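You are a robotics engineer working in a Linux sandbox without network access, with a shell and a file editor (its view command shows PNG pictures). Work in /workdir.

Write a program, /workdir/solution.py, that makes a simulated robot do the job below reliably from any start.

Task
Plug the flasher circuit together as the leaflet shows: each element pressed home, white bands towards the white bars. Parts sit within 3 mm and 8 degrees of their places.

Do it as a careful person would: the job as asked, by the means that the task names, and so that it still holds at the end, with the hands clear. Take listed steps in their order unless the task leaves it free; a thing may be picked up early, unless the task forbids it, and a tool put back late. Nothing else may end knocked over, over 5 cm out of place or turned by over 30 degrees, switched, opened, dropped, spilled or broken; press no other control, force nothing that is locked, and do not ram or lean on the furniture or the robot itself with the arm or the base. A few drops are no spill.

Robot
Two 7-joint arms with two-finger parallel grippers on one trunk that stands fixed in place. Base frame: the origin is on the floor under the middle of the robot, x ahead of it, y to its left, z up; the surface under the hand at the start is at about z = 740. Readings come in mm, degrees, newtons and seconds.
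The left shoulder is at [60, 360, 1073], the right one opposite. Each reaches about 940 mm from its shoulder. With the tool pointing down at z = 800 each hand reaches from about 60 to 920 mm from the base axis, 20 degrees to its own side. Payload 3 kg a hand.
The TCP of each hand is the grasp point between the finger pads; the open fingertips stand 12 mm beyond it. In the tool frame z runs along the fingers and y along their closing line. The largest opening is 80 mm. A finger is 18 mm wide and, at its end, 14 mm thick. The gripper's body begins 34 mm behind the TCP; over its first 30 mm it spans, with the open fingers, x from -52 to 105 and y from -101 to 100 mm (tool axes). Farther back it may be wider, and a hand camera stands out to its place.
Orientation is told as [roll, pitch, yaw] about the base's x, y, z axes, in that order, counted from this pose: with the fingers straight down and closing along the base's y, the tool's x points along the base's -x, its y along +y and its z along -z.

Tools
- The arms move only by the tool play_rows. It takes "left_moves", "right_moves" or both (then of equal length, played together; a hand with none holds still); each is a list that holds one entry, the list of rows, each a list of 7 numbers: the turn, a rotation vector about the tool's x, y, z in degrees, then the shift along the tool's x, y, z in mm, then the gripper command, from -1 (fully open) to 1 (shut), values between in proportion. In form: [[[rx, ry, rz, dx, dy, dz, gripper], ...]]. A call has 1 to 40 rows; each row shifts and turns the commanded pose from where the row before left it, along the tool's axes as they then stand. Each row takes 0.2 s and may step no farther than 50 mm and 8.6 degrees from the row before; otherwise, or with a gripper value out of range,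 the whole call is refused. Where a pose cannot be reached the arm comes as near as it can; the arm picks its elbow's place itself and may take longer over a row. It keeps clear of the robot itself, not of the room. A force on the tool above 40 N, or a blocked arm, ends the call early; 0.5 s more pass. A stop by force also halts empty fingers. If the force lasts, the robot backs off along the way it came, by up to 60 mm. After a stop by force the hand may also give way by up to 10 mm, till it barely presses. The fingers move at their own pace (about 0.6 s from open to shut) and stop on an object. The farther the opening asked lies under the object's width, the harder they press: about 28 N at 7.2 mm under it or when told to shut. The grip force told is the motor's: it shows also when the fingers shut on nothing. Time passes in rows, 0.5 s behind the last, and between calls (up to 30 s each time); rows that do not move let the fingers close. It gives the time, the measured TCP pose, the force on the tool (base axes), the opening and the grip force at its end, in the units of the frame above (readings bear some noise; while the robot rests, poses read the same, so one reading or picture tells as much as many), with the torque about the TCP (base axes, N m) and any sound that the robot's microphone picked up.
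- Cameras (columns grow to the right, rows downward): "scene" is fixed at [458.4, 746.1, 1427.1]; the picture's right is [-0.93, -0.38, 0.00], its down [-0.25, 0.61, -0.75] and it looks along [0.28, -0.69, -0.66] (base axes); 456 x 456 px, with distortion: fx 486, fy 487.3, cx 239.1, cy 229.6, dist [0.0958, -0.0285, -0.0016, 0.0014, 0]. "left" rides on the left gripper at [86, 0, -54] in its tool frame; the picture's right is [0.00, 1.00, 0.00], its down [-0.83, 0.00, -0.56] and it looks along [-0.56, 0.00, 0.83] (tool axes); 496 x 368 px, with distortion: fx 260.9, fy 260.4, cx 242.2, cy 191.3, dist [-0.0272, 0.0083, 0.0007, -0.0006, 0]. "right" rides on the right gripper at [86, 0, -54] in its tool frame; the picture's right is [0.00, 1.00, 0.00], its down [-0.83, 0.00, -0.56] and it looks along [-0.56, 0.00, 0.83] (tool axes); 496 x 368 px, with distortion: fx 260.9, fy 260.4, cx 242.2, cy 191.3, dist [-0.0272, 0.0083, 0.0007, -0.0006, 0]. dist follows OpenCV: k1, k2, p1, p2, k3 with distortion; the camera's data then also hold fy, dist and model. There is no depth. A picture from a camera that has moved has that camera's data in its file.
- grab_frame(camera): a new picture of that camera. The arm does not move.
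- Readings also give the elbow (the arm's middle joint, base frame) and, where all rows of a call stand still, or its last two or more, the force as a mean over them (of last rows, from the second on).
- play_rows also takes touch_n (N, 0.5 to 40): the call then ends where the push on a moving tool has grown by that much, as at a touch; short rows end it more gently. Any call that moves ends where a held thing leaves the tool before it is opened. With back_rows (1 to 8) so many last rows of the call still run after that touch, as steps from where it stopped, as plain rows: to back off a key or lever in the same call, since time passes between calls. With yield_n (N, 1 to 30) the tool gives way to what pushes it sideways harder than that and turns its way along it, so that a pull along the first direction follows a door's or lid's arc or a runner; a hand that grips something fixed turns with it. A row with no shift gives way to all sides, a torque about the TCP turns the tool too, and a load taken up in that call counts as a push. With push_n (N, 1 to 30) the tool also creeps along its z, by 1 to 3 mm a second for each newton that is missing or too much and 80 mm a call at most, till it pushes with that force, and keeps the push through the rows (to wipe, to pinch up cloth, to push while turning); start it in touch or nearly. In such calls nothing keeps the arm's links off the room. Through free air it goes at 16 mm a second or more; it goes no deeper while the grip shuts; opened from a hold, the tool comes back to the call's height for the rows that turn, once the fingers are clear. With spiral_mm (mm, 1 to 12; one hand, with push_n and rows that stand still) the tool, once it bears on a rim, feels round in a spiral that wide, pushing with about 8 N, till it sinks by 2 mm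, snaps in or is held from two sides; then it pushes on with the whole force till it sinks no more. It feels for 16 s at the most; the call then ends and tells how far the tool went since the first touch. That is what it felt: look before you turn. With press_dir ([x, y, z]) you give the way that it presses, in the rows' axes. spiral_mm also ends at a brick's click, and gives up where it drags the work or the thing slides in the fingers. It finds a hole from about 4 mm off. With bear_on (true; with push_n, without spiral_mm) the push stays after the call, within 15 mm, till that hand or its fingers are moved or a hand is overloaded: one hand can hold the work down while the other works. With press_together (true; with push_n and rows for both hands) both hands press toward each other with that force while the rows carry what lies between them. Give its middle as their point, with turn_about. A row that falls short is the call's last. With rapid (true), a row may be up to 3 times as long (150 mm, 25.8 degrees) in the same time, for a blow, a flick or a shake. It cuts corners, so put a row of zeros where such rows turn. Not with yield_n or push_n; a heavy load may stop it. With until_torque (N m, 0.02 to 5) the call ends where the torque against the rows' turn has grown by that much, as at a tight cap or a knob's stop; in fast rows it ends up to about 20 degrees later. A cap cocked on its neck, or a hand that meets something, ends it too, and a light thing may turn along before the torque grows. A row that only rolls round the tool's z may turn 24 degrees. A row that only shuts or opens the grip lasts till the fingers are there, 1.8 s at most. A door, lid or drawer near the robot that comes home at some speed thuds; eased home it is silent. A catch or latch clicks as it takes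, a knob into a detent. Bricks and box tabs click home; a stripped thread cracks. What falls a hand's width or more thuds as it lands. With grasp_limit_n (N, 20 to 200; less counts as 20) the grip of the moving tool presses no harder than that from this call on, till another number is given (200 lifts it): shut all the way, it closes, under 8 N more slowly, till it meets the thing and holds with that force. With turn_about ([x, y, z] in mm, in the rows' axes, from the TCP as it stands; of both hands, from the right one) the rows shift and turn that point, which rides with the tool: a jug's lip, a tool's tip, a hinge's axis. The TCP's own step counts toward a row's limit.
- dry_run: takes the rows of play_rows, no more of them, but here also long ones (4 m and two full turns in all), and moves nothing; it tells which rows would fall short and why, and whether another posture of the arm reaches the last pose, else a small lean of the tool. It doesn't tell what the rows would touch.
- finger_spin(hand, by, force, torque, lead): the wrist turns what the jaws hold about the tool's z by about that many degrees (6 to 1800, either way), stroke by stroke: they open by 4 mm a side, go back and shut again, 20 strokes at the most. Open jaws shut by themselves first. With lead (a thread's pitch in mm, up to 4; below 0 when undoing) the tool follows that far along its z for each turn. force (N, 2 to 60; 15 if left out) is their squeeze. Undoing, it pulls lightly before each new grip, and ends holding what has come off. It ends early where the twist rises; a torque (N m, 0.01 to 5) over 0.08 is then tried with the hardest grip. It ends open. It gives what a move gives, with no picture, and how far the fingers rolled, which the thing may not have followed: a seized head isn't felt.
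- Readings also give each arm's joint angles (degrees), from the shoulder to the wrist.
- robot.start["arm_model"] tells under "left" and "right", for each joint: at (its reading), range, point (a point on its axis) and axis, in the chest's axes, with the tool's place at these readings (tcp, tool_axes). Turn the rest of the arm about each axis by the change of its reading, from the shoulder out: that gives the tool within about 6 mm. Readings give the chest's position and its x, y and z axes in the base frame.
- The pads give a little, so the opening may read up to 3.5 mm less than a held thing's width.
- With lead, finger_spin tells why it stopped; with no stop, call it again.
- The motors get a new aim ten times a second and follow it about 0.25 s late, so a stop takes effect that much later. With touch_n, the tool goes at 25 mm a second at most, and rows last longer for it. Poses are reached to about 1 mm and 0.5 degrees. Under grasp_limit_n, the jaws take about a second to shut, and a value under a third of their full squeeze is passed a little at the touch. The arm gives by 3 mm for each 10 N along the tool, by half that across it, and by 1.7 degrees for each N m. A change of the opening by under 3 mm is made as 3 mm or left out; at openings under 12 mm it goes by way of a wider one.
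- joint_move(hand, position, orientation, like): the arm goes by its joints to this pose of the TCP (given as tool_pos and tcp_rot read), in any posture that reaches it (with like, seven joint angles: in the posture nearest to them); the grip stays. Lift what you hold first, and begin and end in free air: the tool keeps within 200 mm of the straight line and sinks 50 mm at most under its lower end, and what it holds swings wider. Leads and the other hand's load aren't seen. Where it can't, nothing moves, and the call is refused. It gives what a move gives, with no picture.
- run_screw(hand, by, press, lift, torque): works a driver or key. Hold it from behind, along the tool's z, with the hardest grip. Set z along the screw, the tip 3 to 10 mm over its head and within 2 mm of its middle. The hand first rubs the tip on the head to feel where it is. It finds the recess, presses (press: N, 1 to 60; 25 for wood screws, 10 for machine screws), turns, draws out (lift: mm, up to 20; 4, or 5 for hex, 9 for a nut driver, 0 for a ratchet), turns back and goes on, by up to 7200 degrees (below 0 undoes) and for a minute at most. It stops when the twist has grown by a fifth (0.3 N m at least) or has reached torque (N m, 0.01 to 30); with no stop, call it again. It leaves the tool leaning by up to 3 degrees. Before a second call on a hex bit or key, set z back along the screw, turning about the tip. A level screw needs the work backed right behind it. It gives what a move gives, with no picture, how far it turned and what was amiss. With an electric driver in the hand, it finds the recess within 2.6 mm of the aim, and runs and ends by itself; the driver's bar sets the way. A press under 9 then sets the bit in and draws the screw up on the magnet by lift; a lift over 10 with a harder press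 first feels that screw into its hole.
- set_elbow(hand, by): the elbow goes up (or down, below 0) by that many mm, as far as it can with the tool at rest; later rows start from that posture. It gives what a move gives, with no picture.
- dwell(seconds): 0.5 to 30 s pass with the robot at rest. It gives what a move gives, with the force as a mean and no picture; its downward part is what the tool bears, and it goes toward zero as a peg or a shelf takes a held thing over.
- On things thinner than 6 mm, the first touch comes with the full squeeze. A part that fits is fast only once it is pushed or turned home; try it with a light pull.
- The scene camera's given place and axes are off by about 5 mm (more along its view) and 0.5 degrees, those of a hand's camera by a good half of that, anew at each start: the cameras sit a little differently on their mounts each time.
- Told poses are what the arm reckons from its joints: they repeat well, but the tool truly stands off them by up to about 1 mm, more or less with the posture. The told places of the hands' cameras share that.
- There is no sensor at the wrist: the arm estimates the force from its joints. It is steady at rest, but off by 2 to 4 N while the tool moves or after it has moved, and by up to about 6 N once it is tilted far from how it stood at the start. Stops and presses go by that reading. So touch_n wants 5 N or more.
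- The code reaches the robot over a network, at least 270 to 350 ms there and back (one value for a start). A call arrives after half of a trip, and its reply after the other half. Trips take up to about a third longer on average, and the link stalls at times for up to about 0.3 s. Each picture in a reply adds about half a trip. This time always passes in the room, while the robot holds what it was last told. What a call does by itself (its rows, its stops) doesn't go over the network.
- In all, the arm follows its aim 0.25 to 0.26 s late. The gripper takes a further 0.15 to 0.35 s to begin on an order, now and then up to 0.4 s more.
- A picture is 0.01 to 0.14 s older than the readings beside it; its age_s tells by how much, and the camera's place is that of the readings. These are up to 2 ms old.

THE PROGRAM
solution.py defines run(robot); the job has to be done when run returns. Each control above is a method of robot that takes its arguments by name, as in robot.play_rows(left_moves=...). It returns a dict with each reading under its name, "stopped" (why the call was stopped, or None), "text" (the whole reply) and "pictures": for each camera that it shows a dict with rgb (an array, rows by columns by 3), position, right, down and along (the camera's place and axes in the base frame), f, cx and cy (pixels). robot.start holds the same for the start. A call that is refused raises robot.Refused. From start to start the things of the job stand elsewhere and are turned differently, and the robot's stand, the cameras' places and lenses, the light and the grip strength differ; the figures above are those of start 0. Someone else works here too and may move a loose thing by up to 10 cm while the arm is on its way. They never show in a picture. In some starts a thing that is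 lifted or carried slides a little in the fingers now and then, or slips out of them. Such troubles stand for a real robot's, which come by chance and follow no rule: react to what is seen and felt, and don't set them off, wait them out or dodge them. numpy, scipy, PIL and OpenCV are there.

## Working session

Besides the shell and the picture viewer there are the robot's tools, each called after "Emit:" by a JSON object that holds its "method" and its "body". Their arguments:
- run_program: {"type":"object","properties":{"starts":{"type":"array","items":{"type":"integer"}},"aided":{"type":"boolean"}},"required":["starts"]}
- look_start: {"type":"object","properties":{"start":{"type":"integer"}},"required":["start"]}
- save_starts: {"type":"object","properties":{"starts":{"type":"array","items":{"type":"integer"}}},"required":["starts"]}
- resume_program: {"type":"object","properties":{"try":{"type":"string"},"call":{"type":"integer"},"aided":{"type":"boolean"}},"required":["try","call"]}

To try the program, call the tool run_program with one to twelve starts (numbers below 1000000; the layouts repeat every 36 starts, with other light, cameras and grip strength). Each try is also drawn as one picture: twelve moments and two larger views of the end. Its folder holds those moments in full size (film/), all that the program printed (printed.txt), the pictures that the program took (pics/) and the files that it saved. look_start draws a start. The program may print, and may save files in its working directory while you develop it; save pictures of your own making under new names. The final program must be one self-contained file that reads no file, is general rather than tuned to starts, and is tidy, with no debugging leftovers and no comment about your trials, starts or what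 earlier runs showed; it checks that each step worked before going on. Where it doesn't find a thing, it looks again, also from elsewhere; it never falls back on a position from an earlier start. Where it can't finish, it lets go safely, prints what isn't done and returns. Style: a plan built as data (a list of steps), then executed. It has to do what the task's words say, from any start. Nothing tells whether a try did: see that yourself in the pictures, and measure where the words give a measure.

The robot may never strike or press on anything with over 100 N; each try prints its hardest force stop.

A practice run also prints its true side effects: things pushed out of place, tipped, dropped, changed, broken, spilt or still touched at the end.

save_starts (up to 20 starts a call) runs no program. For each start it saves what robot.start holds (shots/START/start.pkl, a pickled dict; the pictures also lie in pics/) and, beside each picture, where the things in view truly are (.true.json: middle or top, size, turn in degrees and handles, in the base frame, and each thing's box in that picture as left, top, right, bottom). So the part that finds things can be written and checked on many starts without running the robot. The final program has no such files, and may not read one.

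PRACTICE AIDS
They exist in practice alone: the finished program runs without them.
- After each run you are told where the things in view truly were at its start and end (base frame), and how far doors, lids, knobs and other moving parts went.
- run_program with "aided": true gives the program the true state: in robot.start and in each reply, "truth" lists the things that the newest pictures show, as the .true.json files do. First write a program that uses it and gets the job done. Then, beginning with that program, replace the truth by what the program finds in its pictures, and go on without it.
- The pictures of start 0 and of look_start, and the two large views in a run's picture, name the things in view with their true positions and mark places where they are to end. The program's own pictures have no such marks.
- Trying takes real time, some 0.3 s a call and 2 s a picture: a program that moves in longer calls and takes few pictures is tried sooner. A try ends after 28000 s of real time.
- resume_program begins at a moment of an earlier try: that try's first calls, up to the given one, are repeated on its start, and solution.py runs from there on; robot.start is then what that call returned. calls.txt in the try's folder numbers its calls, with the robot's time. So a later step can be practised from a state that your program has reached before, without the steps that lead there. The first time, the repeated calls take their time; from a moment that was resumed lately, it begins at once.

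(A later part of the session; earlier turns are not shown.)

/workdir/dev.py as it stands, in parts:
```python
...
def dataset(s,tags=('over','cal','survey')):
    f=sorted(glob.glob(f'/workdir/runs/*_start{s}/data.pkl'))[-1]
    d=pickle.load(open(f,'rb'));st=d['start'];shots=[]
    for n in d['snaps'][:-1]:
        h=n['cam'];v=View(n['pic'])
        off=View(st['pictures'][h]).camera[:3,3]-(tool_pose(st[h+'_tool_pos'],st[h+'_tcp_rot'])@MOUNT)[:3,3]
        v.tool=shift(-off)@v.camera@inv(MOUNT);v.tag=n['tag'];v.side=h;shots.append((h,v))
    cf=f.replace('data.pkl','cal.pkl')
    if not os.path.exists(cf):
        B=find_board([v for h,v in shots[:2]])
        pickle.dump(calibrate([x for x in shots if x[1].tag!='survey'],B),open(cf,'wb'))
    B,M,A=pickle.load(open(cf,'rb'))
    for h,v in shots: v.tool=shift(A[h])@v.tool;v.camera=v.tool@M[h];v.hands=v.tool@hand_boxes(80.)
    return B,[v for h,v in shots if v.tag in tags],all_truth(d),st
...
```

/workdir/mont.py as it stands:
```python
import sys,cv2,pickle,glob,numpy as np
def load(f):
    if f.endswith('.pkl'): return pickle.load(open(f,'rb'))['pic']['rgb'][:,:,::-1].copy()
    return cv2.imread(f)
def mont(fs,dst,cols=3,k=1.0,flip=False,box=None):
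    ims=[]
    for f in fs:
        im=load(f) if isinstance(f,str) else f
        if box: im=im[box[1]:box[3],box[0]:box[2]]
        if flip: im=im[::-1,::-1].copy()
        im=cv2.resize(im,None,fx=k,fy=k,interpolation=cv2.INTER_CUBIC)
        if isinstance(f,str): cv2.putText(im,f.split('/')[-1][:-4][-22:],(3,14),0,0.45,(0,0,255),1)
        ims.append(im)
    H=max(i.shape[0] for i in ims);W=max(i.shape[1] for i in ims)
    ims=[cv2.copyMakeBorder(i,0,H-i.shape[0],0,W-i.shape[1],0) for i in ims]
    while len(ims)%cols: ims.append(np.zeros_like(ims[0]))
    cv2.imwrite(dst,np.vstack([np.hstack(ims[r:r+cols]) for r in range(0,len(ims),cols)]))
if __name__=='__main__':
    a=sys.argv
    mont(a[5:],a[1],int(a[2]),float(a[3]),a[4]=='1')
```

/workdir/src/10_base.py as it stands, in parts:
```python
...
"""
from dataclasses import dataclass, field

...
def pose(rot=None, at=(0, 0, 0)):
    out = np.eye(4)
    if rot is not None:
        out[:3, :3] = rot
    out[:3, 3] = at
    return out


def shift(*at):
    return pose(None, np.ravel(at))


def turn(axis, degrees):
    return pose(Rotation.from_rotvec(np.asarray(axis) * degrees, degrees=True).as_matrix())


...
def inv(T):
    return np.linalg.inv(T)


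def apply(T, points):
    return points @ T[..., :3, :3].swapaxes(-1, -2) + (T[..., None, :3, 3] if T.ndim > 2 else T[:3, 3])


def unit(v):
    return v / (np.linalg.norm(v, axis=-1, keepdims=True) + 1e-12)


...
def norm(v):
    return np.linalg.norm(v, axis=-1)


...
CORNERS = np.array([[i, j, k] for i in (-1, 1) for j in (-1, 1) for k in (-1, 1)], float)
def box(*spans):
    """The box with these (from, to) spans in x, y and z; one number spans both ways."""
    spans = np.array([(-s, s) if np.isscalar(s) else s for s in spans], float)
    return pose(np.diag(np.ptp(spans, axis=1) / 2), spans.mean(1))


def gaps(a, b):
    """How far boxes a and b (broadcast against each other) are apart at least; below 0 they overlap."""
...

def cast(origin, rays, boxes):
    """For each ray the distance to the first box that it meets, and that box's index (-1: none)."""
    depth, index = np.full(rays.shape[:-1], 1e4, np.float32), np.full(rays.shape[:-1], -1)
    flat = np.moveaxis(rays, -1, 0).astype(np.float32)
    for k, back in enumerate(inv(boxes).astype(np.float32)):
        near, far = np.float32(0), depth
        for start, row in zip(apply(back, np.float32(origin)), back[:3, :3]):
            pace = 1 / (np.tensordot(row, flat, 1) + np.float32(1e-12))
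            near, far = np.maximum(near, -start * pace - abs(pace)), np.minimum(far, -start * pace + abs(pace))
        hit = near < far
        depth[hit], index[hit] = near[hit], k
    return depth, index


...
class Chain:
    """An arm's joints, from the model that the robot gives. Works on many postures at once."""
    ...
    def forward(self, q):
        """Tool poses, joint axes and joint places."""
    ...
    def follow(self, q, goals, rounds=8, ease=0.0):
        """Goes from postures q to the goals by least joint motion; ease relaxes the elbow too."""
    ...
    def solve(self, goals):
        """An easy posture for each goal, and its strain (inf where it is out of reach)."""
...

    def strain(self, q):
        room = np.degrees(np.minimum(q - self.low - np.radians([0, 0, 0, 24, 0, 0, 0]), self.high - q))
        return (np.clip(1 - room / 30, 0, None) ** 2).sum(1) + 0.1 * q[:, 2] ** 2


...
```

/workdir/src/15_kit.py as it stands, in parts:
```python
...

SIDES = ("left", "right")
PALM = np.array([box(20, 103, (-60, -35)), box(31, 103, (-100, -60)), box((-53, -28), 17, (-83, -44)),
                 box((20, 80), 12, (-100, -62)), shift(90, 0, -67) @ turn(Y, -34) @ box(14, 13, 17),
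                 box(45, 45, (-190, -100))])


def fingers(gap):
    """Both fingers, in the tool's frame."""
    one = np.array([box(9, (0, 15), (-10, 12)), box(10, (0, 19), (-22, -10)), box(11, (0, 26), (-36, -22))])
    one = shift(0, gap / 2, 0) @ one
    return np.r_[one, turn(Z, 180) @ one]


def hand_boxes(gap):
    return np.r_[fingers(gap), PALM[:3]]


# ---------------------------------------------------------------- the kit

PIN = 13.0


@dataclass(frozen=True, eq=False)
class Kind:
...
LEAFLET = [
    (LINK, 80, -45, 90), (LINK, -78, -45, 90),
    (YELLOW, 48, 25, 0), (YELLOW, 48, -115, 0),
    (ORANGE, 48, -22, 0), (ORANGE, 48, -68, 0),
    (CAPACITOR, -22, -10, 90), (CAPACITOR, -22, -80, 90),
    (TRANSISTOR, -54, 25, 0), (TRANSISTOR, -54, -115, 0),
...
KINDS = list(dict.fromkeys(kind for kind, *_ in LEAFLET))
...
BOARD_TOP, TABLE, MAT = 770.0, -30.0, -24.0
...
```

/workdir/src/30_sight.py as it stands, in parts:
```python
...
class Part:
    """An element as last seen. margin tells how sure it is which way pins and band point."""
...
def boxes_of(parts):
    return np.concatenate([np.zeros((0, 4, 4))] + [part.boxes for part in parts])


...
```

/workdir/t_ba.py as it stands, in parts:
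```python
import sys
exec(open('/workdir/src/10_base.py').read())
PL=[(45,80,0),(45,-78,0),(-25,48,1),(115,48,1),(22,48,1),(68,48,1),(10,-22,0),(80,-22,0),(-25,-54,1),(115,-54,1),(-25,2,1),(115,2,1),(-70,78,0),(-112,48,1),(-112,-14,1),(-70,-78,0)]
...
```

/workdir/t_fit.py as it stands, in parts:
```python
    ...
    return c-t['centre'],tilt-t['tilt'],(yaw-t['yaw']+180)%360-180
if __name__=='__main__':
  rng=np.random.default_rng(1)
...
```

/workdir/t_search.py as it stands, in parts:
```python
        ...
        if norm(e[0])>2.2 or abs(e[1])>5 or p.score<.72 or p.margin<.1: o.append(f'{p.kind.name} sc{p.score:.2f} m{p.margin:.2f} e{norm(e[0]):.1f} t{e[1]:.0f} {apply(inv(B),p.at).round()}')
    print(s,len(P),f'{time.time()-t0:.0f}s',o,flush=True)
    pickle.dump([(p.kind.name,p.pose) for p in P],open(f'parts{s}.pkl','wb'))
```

```bash
cd /workdir; python3 - <<'E'
s=open('src/15_kit.py').read()
i=s.index('SIDES =');j=s.index('# ---------------------------------------------------------------- the kit')
s=s[:i]+'''SIDES = ("left", "right")
OTHER = dict(zip(SIDES, SIDES[::-1]))
FINGER = np.array([box(9, (0, 15), (-10, 12)), box(10, (0, 19), (-22, -10)), box(11, (0, 26), (-36, -22))])
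PALM = np.array([box(21, 104, (-60, -33)), box(32, 104, (-100, -60)), box((-55, -28), 19, (-84, -42)),
                 box((20, 80), 13, (-100, -60)), shift(90, 0, -66) @ turn(Y, -31) @ box(14, 14, 19)])


def fingers(gap):
    """Both fingers in the tool's frame, for one opening or several."""
    one = FINGER + np.multiply.outer(gap, np.outer([0, 0.5, 0, 0], [0, 0, 0, 1]))[..., None, :, :]
    return np.concatenate([one, np.diag([-1.0, -1, 1, 1]) @ one], -3)


def gripper(gap, stroke=0.0):
    """The whole hand, or the room that it needs to come so far along its fingers."""
    both = fingers(gap)
    boxes = np.concatenate([both, np.broadcast_to(PALM, (*both.shape[:-3], *PALM.shape))], -3)
    boxes[..., :-1, 2, 2] += stroke / 2
    boxes[..., :-1, 2, 3] -= stroke / 2
    return boxes


'''+s[j:]
open('src/15_kit.py','w').write(s)
d=open('dev.py').read().replace("hand_boxes(80.)","fingers(80.)");open('dev.py','w').write(d)
s=open('src/10_base.py').read()
s=s.replace('''def cast(origin''','''def clearance(poses, shape, obstacles, enough=10.0):
    """How far the shape (some boxes) stays from the obstacles in each of these poses, up to enough."""
    moved, out = poses[:, None] @ shape, np.full(len(poses), enough)
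    if not moved.size:
        return out
    middle, reach = moved[..., :3, 3], abs(moved[..., :3, :3]).sum(-1)
    low, high = middle - reach - enough, middle + reach + enough
    lowest, highest = low.min((0, 1)), high.max((0, 1))
    for obstacle in obstacles:
        centre, size = obstacle[:3, 3], abs(obstacle[:3, :3]).sum(-1)
        if (lowest < centre + size).all() and (highest > centre - size).all():
            n, m = np.nonzero(((low < centre + size) & (high > centre - size)).all(-1))
            np.minimum.at(out, n, gaps(moved[n, m], obstacle))
    return out


def cast(origin''')
s=s.replace('''    def strain(self, q):''','''    def balls(self, q):
        """Balls (middles and radii) that fill the arm from the elbow to the flange."""
        T, _, points = self.forward(q)
        forearm = [points[:, 3] + share * (points[:, 5] - points[:, 3]) for share in (0, 0.25, 0.5, 0.75, 1)]
        wrist = [T[:, :3, 3] - back * T[:, :3, 2] for back in (215, 170, 125)]
        return np.stack(forearm + wrist, 1), np.array([80, 70, 70, 75, 65, 58, 58, 55])

    def room(self, q, obstacles):
        """How far the arm stays from these boxes in each posture."""
        middles, radii = self.balls(q)
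        half = norm(obstacles[:, :3, :3].swapaxes(1, 2))
        local = apply(inv(obstacles), middles.reshape(-1, 3)) * half[:, None]
        return (norm(np.maximum(abs(local) - half[:, None], 0)).min(0).reshape(middles.shape[:2]) - radii).min(1)

    def strain(self, q):''')
open('src/10_base.py','w').write(s)
E
cat > src/40_plan.py <<'E'


# ---------------------------------------------------------------- grasps

STROKE = 60.0


@dataclass(eq=False)
class Grasp:
    """The tool's pose in an element's frame. A rough grasp serves only to carry it to the free table."""
    pose: np.ndarray
    width: float
    flaw: float = 0.0
    rough: bool = False
    family: tuple = ()


def tool_axes(closing, approach):
    return np.array([np.cross(closing, approach), closing, approach]).T


@cache
def grasps_for(kind):
    """The ways to hold this kind: by its ends, by its sides, or between its top and its pins."""
    half, out = kind.half, []
    pad = np.stack(np.meshgrid(np.arange(-8.5, 9), [0.0], np.arange(-9.5, 12)), -1).reshape(-1, 3)
    for axis, angle, sign in product((0, 1), range(0, 360, 15), (1, -1)):
        closing = np.eye(3)[axis]
        approach = turn(closing, angle)[:3, :3] @ -Z
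        for back in np.arange(0, abs(approach) @ half + 7, 1.5):
            G = pose(tool_axes(sign * closing, approach), -back * approach)
            area = (abs(apply(G, pad)) <= half).all(1).sum()
            if area >= 80 and clearance(G[None], PALM, kind.boxes)[0] > 2:
                out.append(Grasp(G, 2 * half[axis], 4 * max(0, 1 - area / 230) ** 2 + 0.01 * back, family=(axis, angle, sign)))
    long, wide, high = kind.cap
    for face, sign, end in product((1, -1), (1, -1), (1, -1)):
        rot = tool_axes(sign * Z, -face * Y)
        out.append(Grasp(pose(rot, (0, face * (max(2, wide / 2 * (high > 0)) + 13.2), 0)), 2 * half[2], 1.5, True, (2, face, sign)))
        along = 9.5 if not high else 14.5 if long < 10 else 6.0
        top = half[2] + high * (long >= 10)
        for lean in (0, -20, 20):
            G = shift(end * along, face * (14.5 - min(half[1], 9) + abs(lean) / 8), (top - half[2] - PIN) / 2) @ turn(Z, lean) @ pose(rot)
            out.append(Grasp(G, top + half[2] + PIN, 2 + abs(lean) / 20, True, (3, face, sign, end, lean)))
    return out


def askew(grasps):
    """Rough variants of these grasps, for an element that leaves no room for a square one."""
    turns = [(axis, angle) for axis in (X, Z) for angle in (-24, -12, 12, 24)]
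    return [Grasp(grasp.pose @ turn(axis, angle), grasp.width + 9 * abs(np.sin(np.radians(angle))),
                  grasp.flaw + 3 + abs(angle) / 8, True, (*grasp.family, k))
            for grasp in grasps for k, (axis, angle) in enumerate(turns)]


def best_of_families(grasps, costs):
    """The indices of each family's cheapest grasp, cheapest first."""
    order = [k for k in np.argsort(costs) if np.isfinite(costs[k])]
    return sorted({grasps[k].family: k for k in order[::-1]}.values(), key=lambda k: costs[k])


def stacked(grasps):
    return np.array([g.pose for g in grasps]).reshape(-1, 4, 4), np.array([g.width for g in grasps]), np.array([g.flaw for g in grasps])


def tilt(poses):
    return np.degrees(np.arccos(np.clip(-poses[..., 2, 2], -1, 1)))


# ---------------------------------------------------------------- planning

@dataclass(eq=False)
class Option:
    """A way to hold an element at one pose: which hand, how, in what posture and opening, at what cost."""
    cost: float
    side: str
    grasp: Grasp
    pose: np.ndarray
    q: np.ndarray
    opening: float


class Planner:
    PASS, LAY = 2.0, 7.0

    def __init__(self, chains, board):
        self.chains, self.board, self.fixed = chains, board, board @ FIXED

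    def options(self, side, grasps, poses, obstacles, least=1.5, plays=(10, 5)):
        """Which of these grasps work on an element at these poses (one, or one each), with room to open."""
        G, widths, flaws = stacked(grasps)
        poses = np.broadcast_to(poses, G.shape)
        tools, chain = poses @ G, self.chains[side]
        costs, openings = np.full(len(G), np.inf), widths.copy()
        floors, walls = self.fixed[:2], np.r_[self.fixed[2:], obstacles]
        live = np.flatnonzero(tilt(tools) < 62)
        live = live[clearance(tools[live], gripper(widths[live] + plays[0]), floors, 3.0) >= least]
        for play in plays:
            room = clearance(tools[live], gripper(widths[live] + play, STROKE), walls, 6.0)
            cost = np.where(room >= least, flaws[live] + (1 - room / 6) ** 2 + 0.1 * (plays[0] - play), np.inf)
            openings[live] = np.where(cost < costs[live], widths[live] + play, openings[live])
            costs[live] = np.minimum(costs[live], cost)
        live = np.array(best_of_families(grasps, costs), int)
        if not len(live):
            return []
        q, strain = chain.solve(tools[live])
        for goal in (tools[live] @ shift(0, 0, -STROKE), shift(0, 0, STROKE) @ tools[live]):
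            strain[~chain.follow(q, goal)[1]] = np.inf
        strain[chain.room(q, self.fixed) < 8] = np.inf
        costs = costs[live] + 1.5 * strain + (tilt(tools[live]) / 60) ** 2
        return sorted((Option(c, side, grasps[k], poses[k], posture, openings[k])
                       for c, k, posture in zip(costs, live, q) if np.isfinite(c)), key=lambda option: option.cost)

    def picks(self, part, obstacles, rough=False):
        grasps = grasps_for(part.kind)
        if rough:
            steep = [g for g in grasps if tilt(part.pose @ g.pose) < 50 and g.flaw < 2.5]
            grasps = askew(steep)
        return [option for side in SIDES for option in self.options(side, grasps, part.pose, obstacles)]

    def seats(self, kind, place):
        """The poses that an element may have in its place."""
        seat = self.board @ place @ shift(0, 0, kind.half[2])
        return [seat] if kind.banded else [seat, seat @ turn(Z, 180)]

    def plugs(self, side, kind, place, grasps, obstacles, least=2.0):
        firm = [g for g in grasps if not g.rough]
        out = [option for seat in self.seats(kind, place) for option in self.options(side, firm, seat, obstacles, least, (9, 6))]
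        for option in out:
            option.cost += (tilt(option.pose @ option.grasp.pose) / 45) ** 2 + 1.5 * (abs(option.grasp.pose[0, 1]) > 0.5)
        return sorted(out, key=lambda option: option.cost)

    def free_spots(self, parts):
        """Places on the bare table before the mat that both hands reach, best first."""
        front = apply(self.board, -150 * X)[0]
        spots = np.array([(x, y, self.board[2, 3] + TABLE) for x in np.arange(400, front - 55, 20) for y in range(-160, 161, 20)])
        room = np.min([norm((spots - part.at)[:, :2]) for part in parts] + [np.full(len(spots), 140)], 0)
        costs = (1 - room / 140) ** 2 * 6 + ((spots[:, 0] - 450) / 100) ** 2 + (spots[:, 1] / 200) ** 2
        return spots[np.argsort(costs)]

    def lays(self, side, kind, grasp, spot, obstacles, found=None):
        """Ways to lay a held element on its side at the spot; a rough hold sets it down as it was found."""
        rests = [turn(X, 90), turn(X, -90)] + ([pose(found[:3, :3])] if found is not None and grasp.rough else [])
        poses = np.array([turn(Z, yaw) @ rest for rest in rests for yaw in range(0, 360, 30)])
        corners = apply(kind.boxes, CORNERS).reshape(-1, 3)
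        poses[:, :3, 3] = spot + np.outer(0.8 - apply(poses, corners)[..., 2].min(1), Z)
        copies = [replace(grasp, family=(k,)) for k in range(len(poses))]
        out = self.options(side, copies, poses, obstacles, 0.5, (14, 8))
        for option in out:
            option.grasp = grasp
            option.cost += 3 * abs(option.pose[2, 2]) + abs(option.pose[0, 0]) ** 2 * 0.2
        return sorted(out, key=lambda option: option.cost)

    @staticmethod
    def takers(giver, grasps):
        """For each of these grasps: how far its hand stays from the giver's while they change over."""
        G, widths, _ = stacked(grasps)
        return clearance(G, gripper(widths + 10, STROKE), giver.pose @ gripper(giver.width + 8, STROKE), 10.0)

    def meeting(self, side, giver, taker, obstacles):
        """Where over the table one hand can give an element to the other: its pose and both postures."""
        a, b = -giver.pose[:3, 2], -taker.pose[:3, 2]
        apart = unit(a - b) * (1 if side == "left" else -1)
        up = unit(a + b + 0.01 * giver.pose[:3, 0])
        up = unit(up - apart * (up @ apart))
        level = pose(np.array([np.cross(apart, up), apart, up]))
        x = np.clip(self.board[0, 3] - 190, 450, 500)
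        poses = np.array([shift(x, 0, self.board[2, 3] + height) @ turn(Z, yaw) @ turn(X, roll) @ turn(Y, pitch) @ level
                          for height in (90, 140) for yaw in (-30, 0, 30) for roll in (-20, 0, 20) for pitch in (-70, -40, -10, 20)])
        costs, postures, balls = (poses[:, 2, 3] - self.board[2, 3]) / 200, [], []
        solids = np.r_[self.fixed, obstacles]
        for hand, grasp in ((side, giver), (OTHER[side], taker)):
            chain, tools = self.chains[hand], poses @ grasp.pose
            q, strain = chain.solve(tools)
            strain[~chain.follow(q, tools @ shift(0, 0, -STROKE - 20))[1]] = np.inf
            strain[(clearance(tools, gripper(grasp.width + 10, STROKE), solids, 25.0) < 20) | (chain.room(q, self.fixed) < 30)] = np.inf
            costs += strain
            postures.append(q)
            balls.append(chain.balls(q))
        (one, radii), (two, _) = balls
        apart = (norm(one[:, :, None] - two[:, None]) - radii[:, None] - radii).min((1, 2))
        costs += np.where(apart < 30, np.inf, np.maximum(1 - apart / 80, 0))
        best = costs.argmin()
        return (poses[best], postures[0][best], postures[1][best]) if np.isfinite(costs[best]) else None


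class Errand:
    """Works out the cheapest way to bring an element of one kind from a hand into one place."""

    def __init__(self, planner, kind, place, parts):
        self.planner, self.kind, self.place = planner, kind, place
        self.obstacles, self.spot = boxes_of(parts), planner.free_spots(parts)[0]
        firm = [g for g in grasps_for(kind) if not g.rough]
        self.plugs = {side: [] if place is None else planner.plugs(side, kind, place, firm, self.obstacles) for side in SIDES}
        rest = shift(0, 0, kind.half[1]) @ turn(X, 90), shift(0, 0, kind.half[1]) @ turn(X, -90)
        firm = [g for g in firm if g.family[0] == 0 and any(tilt(r @ g.pose) < 46 and clearance((r @ g.pose)[None], gripper(g.width), [box(500, 500, (-50, 0))])[0] > 2 for r in rest)]
        self.layers = [firm[k] for k in best_of_families(firm, stacked(firm)[2])]

    def direct(self, side, grasp):
        if self.place is None:
            return []
        return [(option.cost, [("plug", option)]) for option in self.planner.plugs(side, self.kind, self.place, [grasp], self.obstacles, 1.0)[:1]]

    def passed(self, side, grasp):
        """By way of the other hand."""
        plugs = self.plugs[OTHER[side]]
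        room = self.planner.takers(grasp, [option.grasp for option in plugs])
        return [(Planner.PASS + option.cost + (1 - r / 10) ** 2, [("pass", option.grasp), ("plug", option)])
                for option, r in zip(plugs, room) if r >= 2]

    def laid(self, side, grasp, found):
        return [(Planner.LAY + 0.3 * option.cost, [("lay", option)])
                for option in self.planner.lays(side, self.kind, grasp, self.spot, self.obstacles, found)[:1]]

    def roundabout(self, side, grasp):
        """By way of the other hand, which gives it back or lays it down."""
        out = []
        room = self.planner.takers(grasp, self.layers)
        for k in np.argsort(-room)[:6]:
            if room[k] >= 2:
                taker = self.layers[k]
                ways = self.passed(OTHER[side], taker) or self.laid(OTHER[side], taker, None)
                out += [(cost + Planner.PASS + taker.flaw + (1 - room[k] / 10) ** 2, [("pass", taker)] + moves) for cost, moves in ways]
        return out

    def onward(self, side, grasp, found=None, limit=np.inf):
        """The cost and the moves from holding the element so; no moves if there is no way under the limit."""
        ways = [(limit, [])]
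        if not grasp.rough:
            ways += self.direct(side, grasp) + self.passed(side, grasp)
        if min(cost for cost, _ in ways) > Planner.LAY:
            ways += self.laid(side, grasp, found)
        if min(cost for cost, _ in ways) > Planner.LAY + 2 and not grasp.rough:
            ways += self.roundabout(side, grasp)
        return min(ways, key=lambda way: way[0])

    def route(self, part, tried=()):
        """The cost and the moves for a lying element; grasps of the families tried before cost more."""
        best = np.inf, []
        for rough in (False, True):
            picks = self.planner.picks(part, self.obstacles, rough)
            for pick in picks:
                pick.cost += 2.5 * tried.count(pick.grasp.family[:2])
            for pick in sorted(picks, key=lambda option: option.cost)[:40]:
                if pick.cost < best[0]:
                    cost, moves = self.onward(pick.side, pick.grasp, part.pose, best[0] - pick.cost)
                    if moves:
                        best = pick.cost + cost, [("pick", pick)] + moves
            if best[0] < Planner.LAY + 4:
                break
        return best
E
sed -i 's/^from dataclasses import dataclass, field/from dataclasses import dataclass, replace\nfrom functools import cache\nfrom itertools import product/' src/10_base.py
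cat > t_plan.py <<'E'
from dev import *
def load(s):
    B=pickle.load(open(sorted(glob.glob(f'runs/*_start{s}/cal.pkl'))[-1],'rb'))[0];st=pickle.load(open(f'shots/{s}/start.pkl','rb'))
    P=[Part(next(k for k in KINDS if k.name==n),T) for n,T in pickle.load(open(f'parts{s}.pkl','rb'))]
    return Planner({h:Chain(st,h) for h in SIDES},B),P
def desc(moves):
    o=[]
    for n,m in moves:
        o.append(f'{m.side[0].upper()}{m.grasp.family}' if n=='pick' else n+(f'{tilt(m.pose@m.grasp.pose):.0f}' if n=='plug' else ''))
    return ' '.join(o).replace(', ',',')
if __name__=='__main__':
  for s in map(int,sys.argv[1:]):
    pl,P=load(s);loose=list(P);out=[];t0=time.time();n={}
    for kind,x,y,yaw in LEAFLET:
        place=shift(x,y,0)@turn(Z,yaw);c=[]
        for p in loose:
            if p.kind is kind: c.append((*Errand(pl,kind,place,[o for o in P if o is not p]).route(p),p))
        if not c: continue
        cost,moves,p=min(c,key=lambda x:x[0]);key='-'.join(m for m,_ in moves[1:]) or 'NONE';n[key]=n.get(key,0)+1
        if not moves or moves[0][1].grasp.rough or cost>9.5: out.append(f'{kind.name[:6]}{apply(inv(pl.board),p.at)[:2].round()} {cost:.1f} {desc(moves)}')
        loose.remove(p);p.pose=pl.seats(kind,place)[0]
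    print(s,f'{time.time()-t0:.0f}s',n,' | '.join(out),flush=True)
E
export OMP_NUM_THREADS=1; time (python3 t_plan.py 0 1 2 3 4 5 10 11 & python3 t_plan.py 13 14 15 19 25 30 31 34; wait)
```

```text
13 17s {'lay': 7, 'pass-plug': 5, 'plug': 1, 'NONE': 1, 'pass-pass-plug': 1} link[-101. -252.] 15.7 L(0,90,-1,7) lay | orange[ 46. 238.] 9.8 L(2,1,1) lay | capaci[  72. -164.] 9.8 R(2,1,1) lay | transi[131. 171.] 15.1 L(2,-1,1,1) lay | transi[ 181. -296.] inf  | fuse[   6. -168.] 9.5 R(2,1,-1) lay | diode[  38. -245.] 15.1 R(2,-1,1,1) lay
0 18s {'pass-plug': 6, 'NONE': 1, 'plug': 1, 'lay': 6, 'pass-pass-plug': 2} link[152.  33.] inf  | orange[ -56. -319.] 15.2 R(2,1,-1,1) lay | capaci[ 31. 309.] 9.0 L(2,-1,1) lay | transi[137. 160.] 9.8 L(2,-1,1) lay | transi[  93. -245.] 9.8 R(2,-1,-1) lay
14 13s {'pass-plug': 4, 'lay': 10, 'pass-pass-plug': 1, 'plug': 1} yellow[  21. -228.] 9.0 R(2,-1,1) lay | orange[ 158. -323.] 9.4 R(2,-1,1) lay | capaci[ 20. 243.] 9.0 L(2,1,1) lay | capaci[ 134. -159.] 9.3 R(2,1,-1) lay | transi[  73. -329.] 15.9 R(2,-1,-1,1) lay
1 17s {'lay': 5, 'pass-plug': 5, 'plug': 2, 'NONE': 3, 'pass-lay': 1} link[-18. 313.] 9.0 L(2,1,1) lay | orange[ 44. 163.] 13.2 L(0,90,-1,6) lay | orange[ -26. -231.] 14.4 R(0,90,-1,2) lay | capaci[-19. 247.] 9.0 L(2,1,1) lay | capaci[134.  64.] inf  | transi[145. 147.] inf  | diode[  46. -345.] inf 
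15 11s {'pass-plug': 8, 'lay': 5, 'plug': 2, 'NONE': 1} link[174. 232.] 11.0 L(3,1,-1,-1,20) lay | capaci[ 144. -139.] 9.0 R(2,1,-1) lay | capaci[-38. 310.] 10.0 L(2,-1,1) lay | transi[ 92. 168.] 9.0 L(2,-1,-1) lay | red la[-136. -174.] 9.0 R(2,-1,-1) lay | fuse[ -15. -161.] inf 
2 14s {'pass-plug': 4, 'lay': 6, 'plug': 6} link[-285. -267.] 9.7 L(3,1,1,1,0) lay | yellow[  33. -169.] 15.4 R(0,90,1,4) lay | orange[ 108. -329.] 11.0 R(3,-1,1,1,20) lay | transi[ -36. -317.] 9.7 R(0,60,-1) lay
19 17s {'pass-plug': 6, 'plug': 3, 'pass-pass-plug': 1, 'lay': 6} capaci[ 144. -130.] 9.6 R(2,1,-1) lay | transi[ 137. -235.] 14.4 R(0,120,1,6) lay | green [-34. 165.] 13.9 L(0,270,1,5) lay | diode[ 114. -329.] 13.4 R(0,75,-1,5) lay
3 16s {'pass-plug': 4, 'lay': 8, 'plug': 2, 'pass-pass-plug': 2} orange[ -42. -243.] 9.0 R(2,-1,-1) lay | capaci[ 42. 236.] 9.0 L(2,-1,-1) lay | capaci[ 123. -162.] 9.8 R(2,-1,1) lay | transi[111. 172.] 14.4 L(0,90,-1,1) lay | transi[  59. -300.] 15.0 R(0,90,1,7) lay | red la[-163. -321.] 9.1 L(2,-1,1) lay
25 14s {'lay': 4, 'pass-plug': 6, 'plug': 4, 'pass-pass-plug': 1, 'NONE': 1} link[-135. -226.] 9.0 L(2,1,-1) lay | link[ 11. 244.] 15.0 L(2,1,-1,5) lay | transi[ 166. -306.] 15.1 R(0,90,1,7) lay | diode[  93. -340.] inf 
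4 15s {'plug': 1, 'pass-plug': 8, 'lay': 7} orange[130. 170.] 15.4 L(2,1,1,1) lay | capaci[ 118. -163.] 14.9 R(2,-1,1,2) lay | transi[123.  58.] 13.0 L(0,90,1,5) lay | transi[149. -20.] 15.4 L(0,120,1,5) lay | green [-21. 166.] 15.1 L(0,90,-1,4) lay | diode[  59. -315.] 11.4 R(3,-1,1,1,20) lay
30 12s {'pass-plug': 7, 'lay': 9} link[149.  -6.] 15.4 L(2,-1,-1,5) lay | yellow[  33. -163.] 9.0 R(2,1,1) lay | yellow[-100.  238.] 9.0 L(2,1,1) lay | orange[  -9. -247.] 9.0 R(2,-1,-1) lay | capaci[ 135. -107.] 9.7 R(2,1,1) lay | transi[  11. -335.] 9.4 R(2,-1,-1) lay | diode[  56. -335.] 11.1 R(3,-1,-1,-1,-20) lay
31 12s {'lay': 9, 'pass-plug': 5, 'plug': 2} link[-129. -175.] 9.0 R(2,-1,1) lay | yellow[147. -67.] 15.5 R(0,120,1,6) lay | orange[  27. -332.] 14.1 R(0,105,1,5) lay | capaci[ 103. -171.] 9.4 R(2,1,1) lay | red la[-114. -308.] 9.0 R(2,-1,1) lay | green [ 10. 163.] 13.3 L(0,90,-1,5) lay
5 15s {'pass-plug': 5, 'plug': 3, 'lay': 7, 'pass-pass-plug': 1} orange[ 162. -326.] 13.5 R(0,270,-1,2) lay | orange[ 85. 167.] 15.2 L(2,-1,-1,2) lay | capaci[112. 242.] 11.2 L(3,-1,1,1,20) lay | transi[143.  93.] 10.6 L(3,-1,-1,1,0) lay | transi[  11. -325.] 14.8 R(0,105,-1,2) lay | key[-127.  175.] 9.5 L(2,1,-1) lay | supply[183. 259.] 14.9 L(1,345,1,2) lay
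10 15s {'lay': 8, 'pass-plug': 5, 'plug': 3} link[-177. -123.] 9.0 L(2,1,1) lay | transi[137. 145.] 9.0 L(2,-1,1) lay | transi[ 184. -322.] 13.9 R(0,105,1,6) lay | red la[ -68. -166.] 15.2 L(2,-1,-1,6) lay | green [ 49. 172.] 9.0 L(2,-1,1) lay
34 15s {'lay': 11, 'plug': 2, 'pass-plug': 2, 'pass-pass-plug': 1} link[ 75. 240.] 15.3 L(2,1,-1,5) lay | orange[ -21. -352.] 13.6 R(0,225,-1,6) lay | orange[132.  56.] 14.8 L(2,-1,-1,6) lay | capaci[-16. 307.] 9.2 L(2,-1,1) lay | transi[ 157. -304.] 11.2 R(3,-1,-1,-1,0) lay | red la[-110. -235.] 9.9 L(2,-1,1) lay | fuse[ 136. -227.] 11.0 R(3,1,1,-1,20) lay | supply[216. 290.] 10.4 L(3,-1,1,-1,0) lay | diode[  93. -336.] 15.1 R(0,75,-1,1) lay
11 14s {'lay': 6, 'plug': 5, 'pass-pass-plug': 1, 'pass-plug': 3, 'NONE': 1} link[-21. 311.] 9.0 L(2,1,1) lay | orange[  48. -353.] 15.1 R(0,180,-1,5) lay | capaci[ 140. -111.] inf  | transi[   7. -320.] 10.1 R(3,-1,1,-1,0) lay
real	2m6.210s
user	3m55.140s
sys	0m0.940s
```

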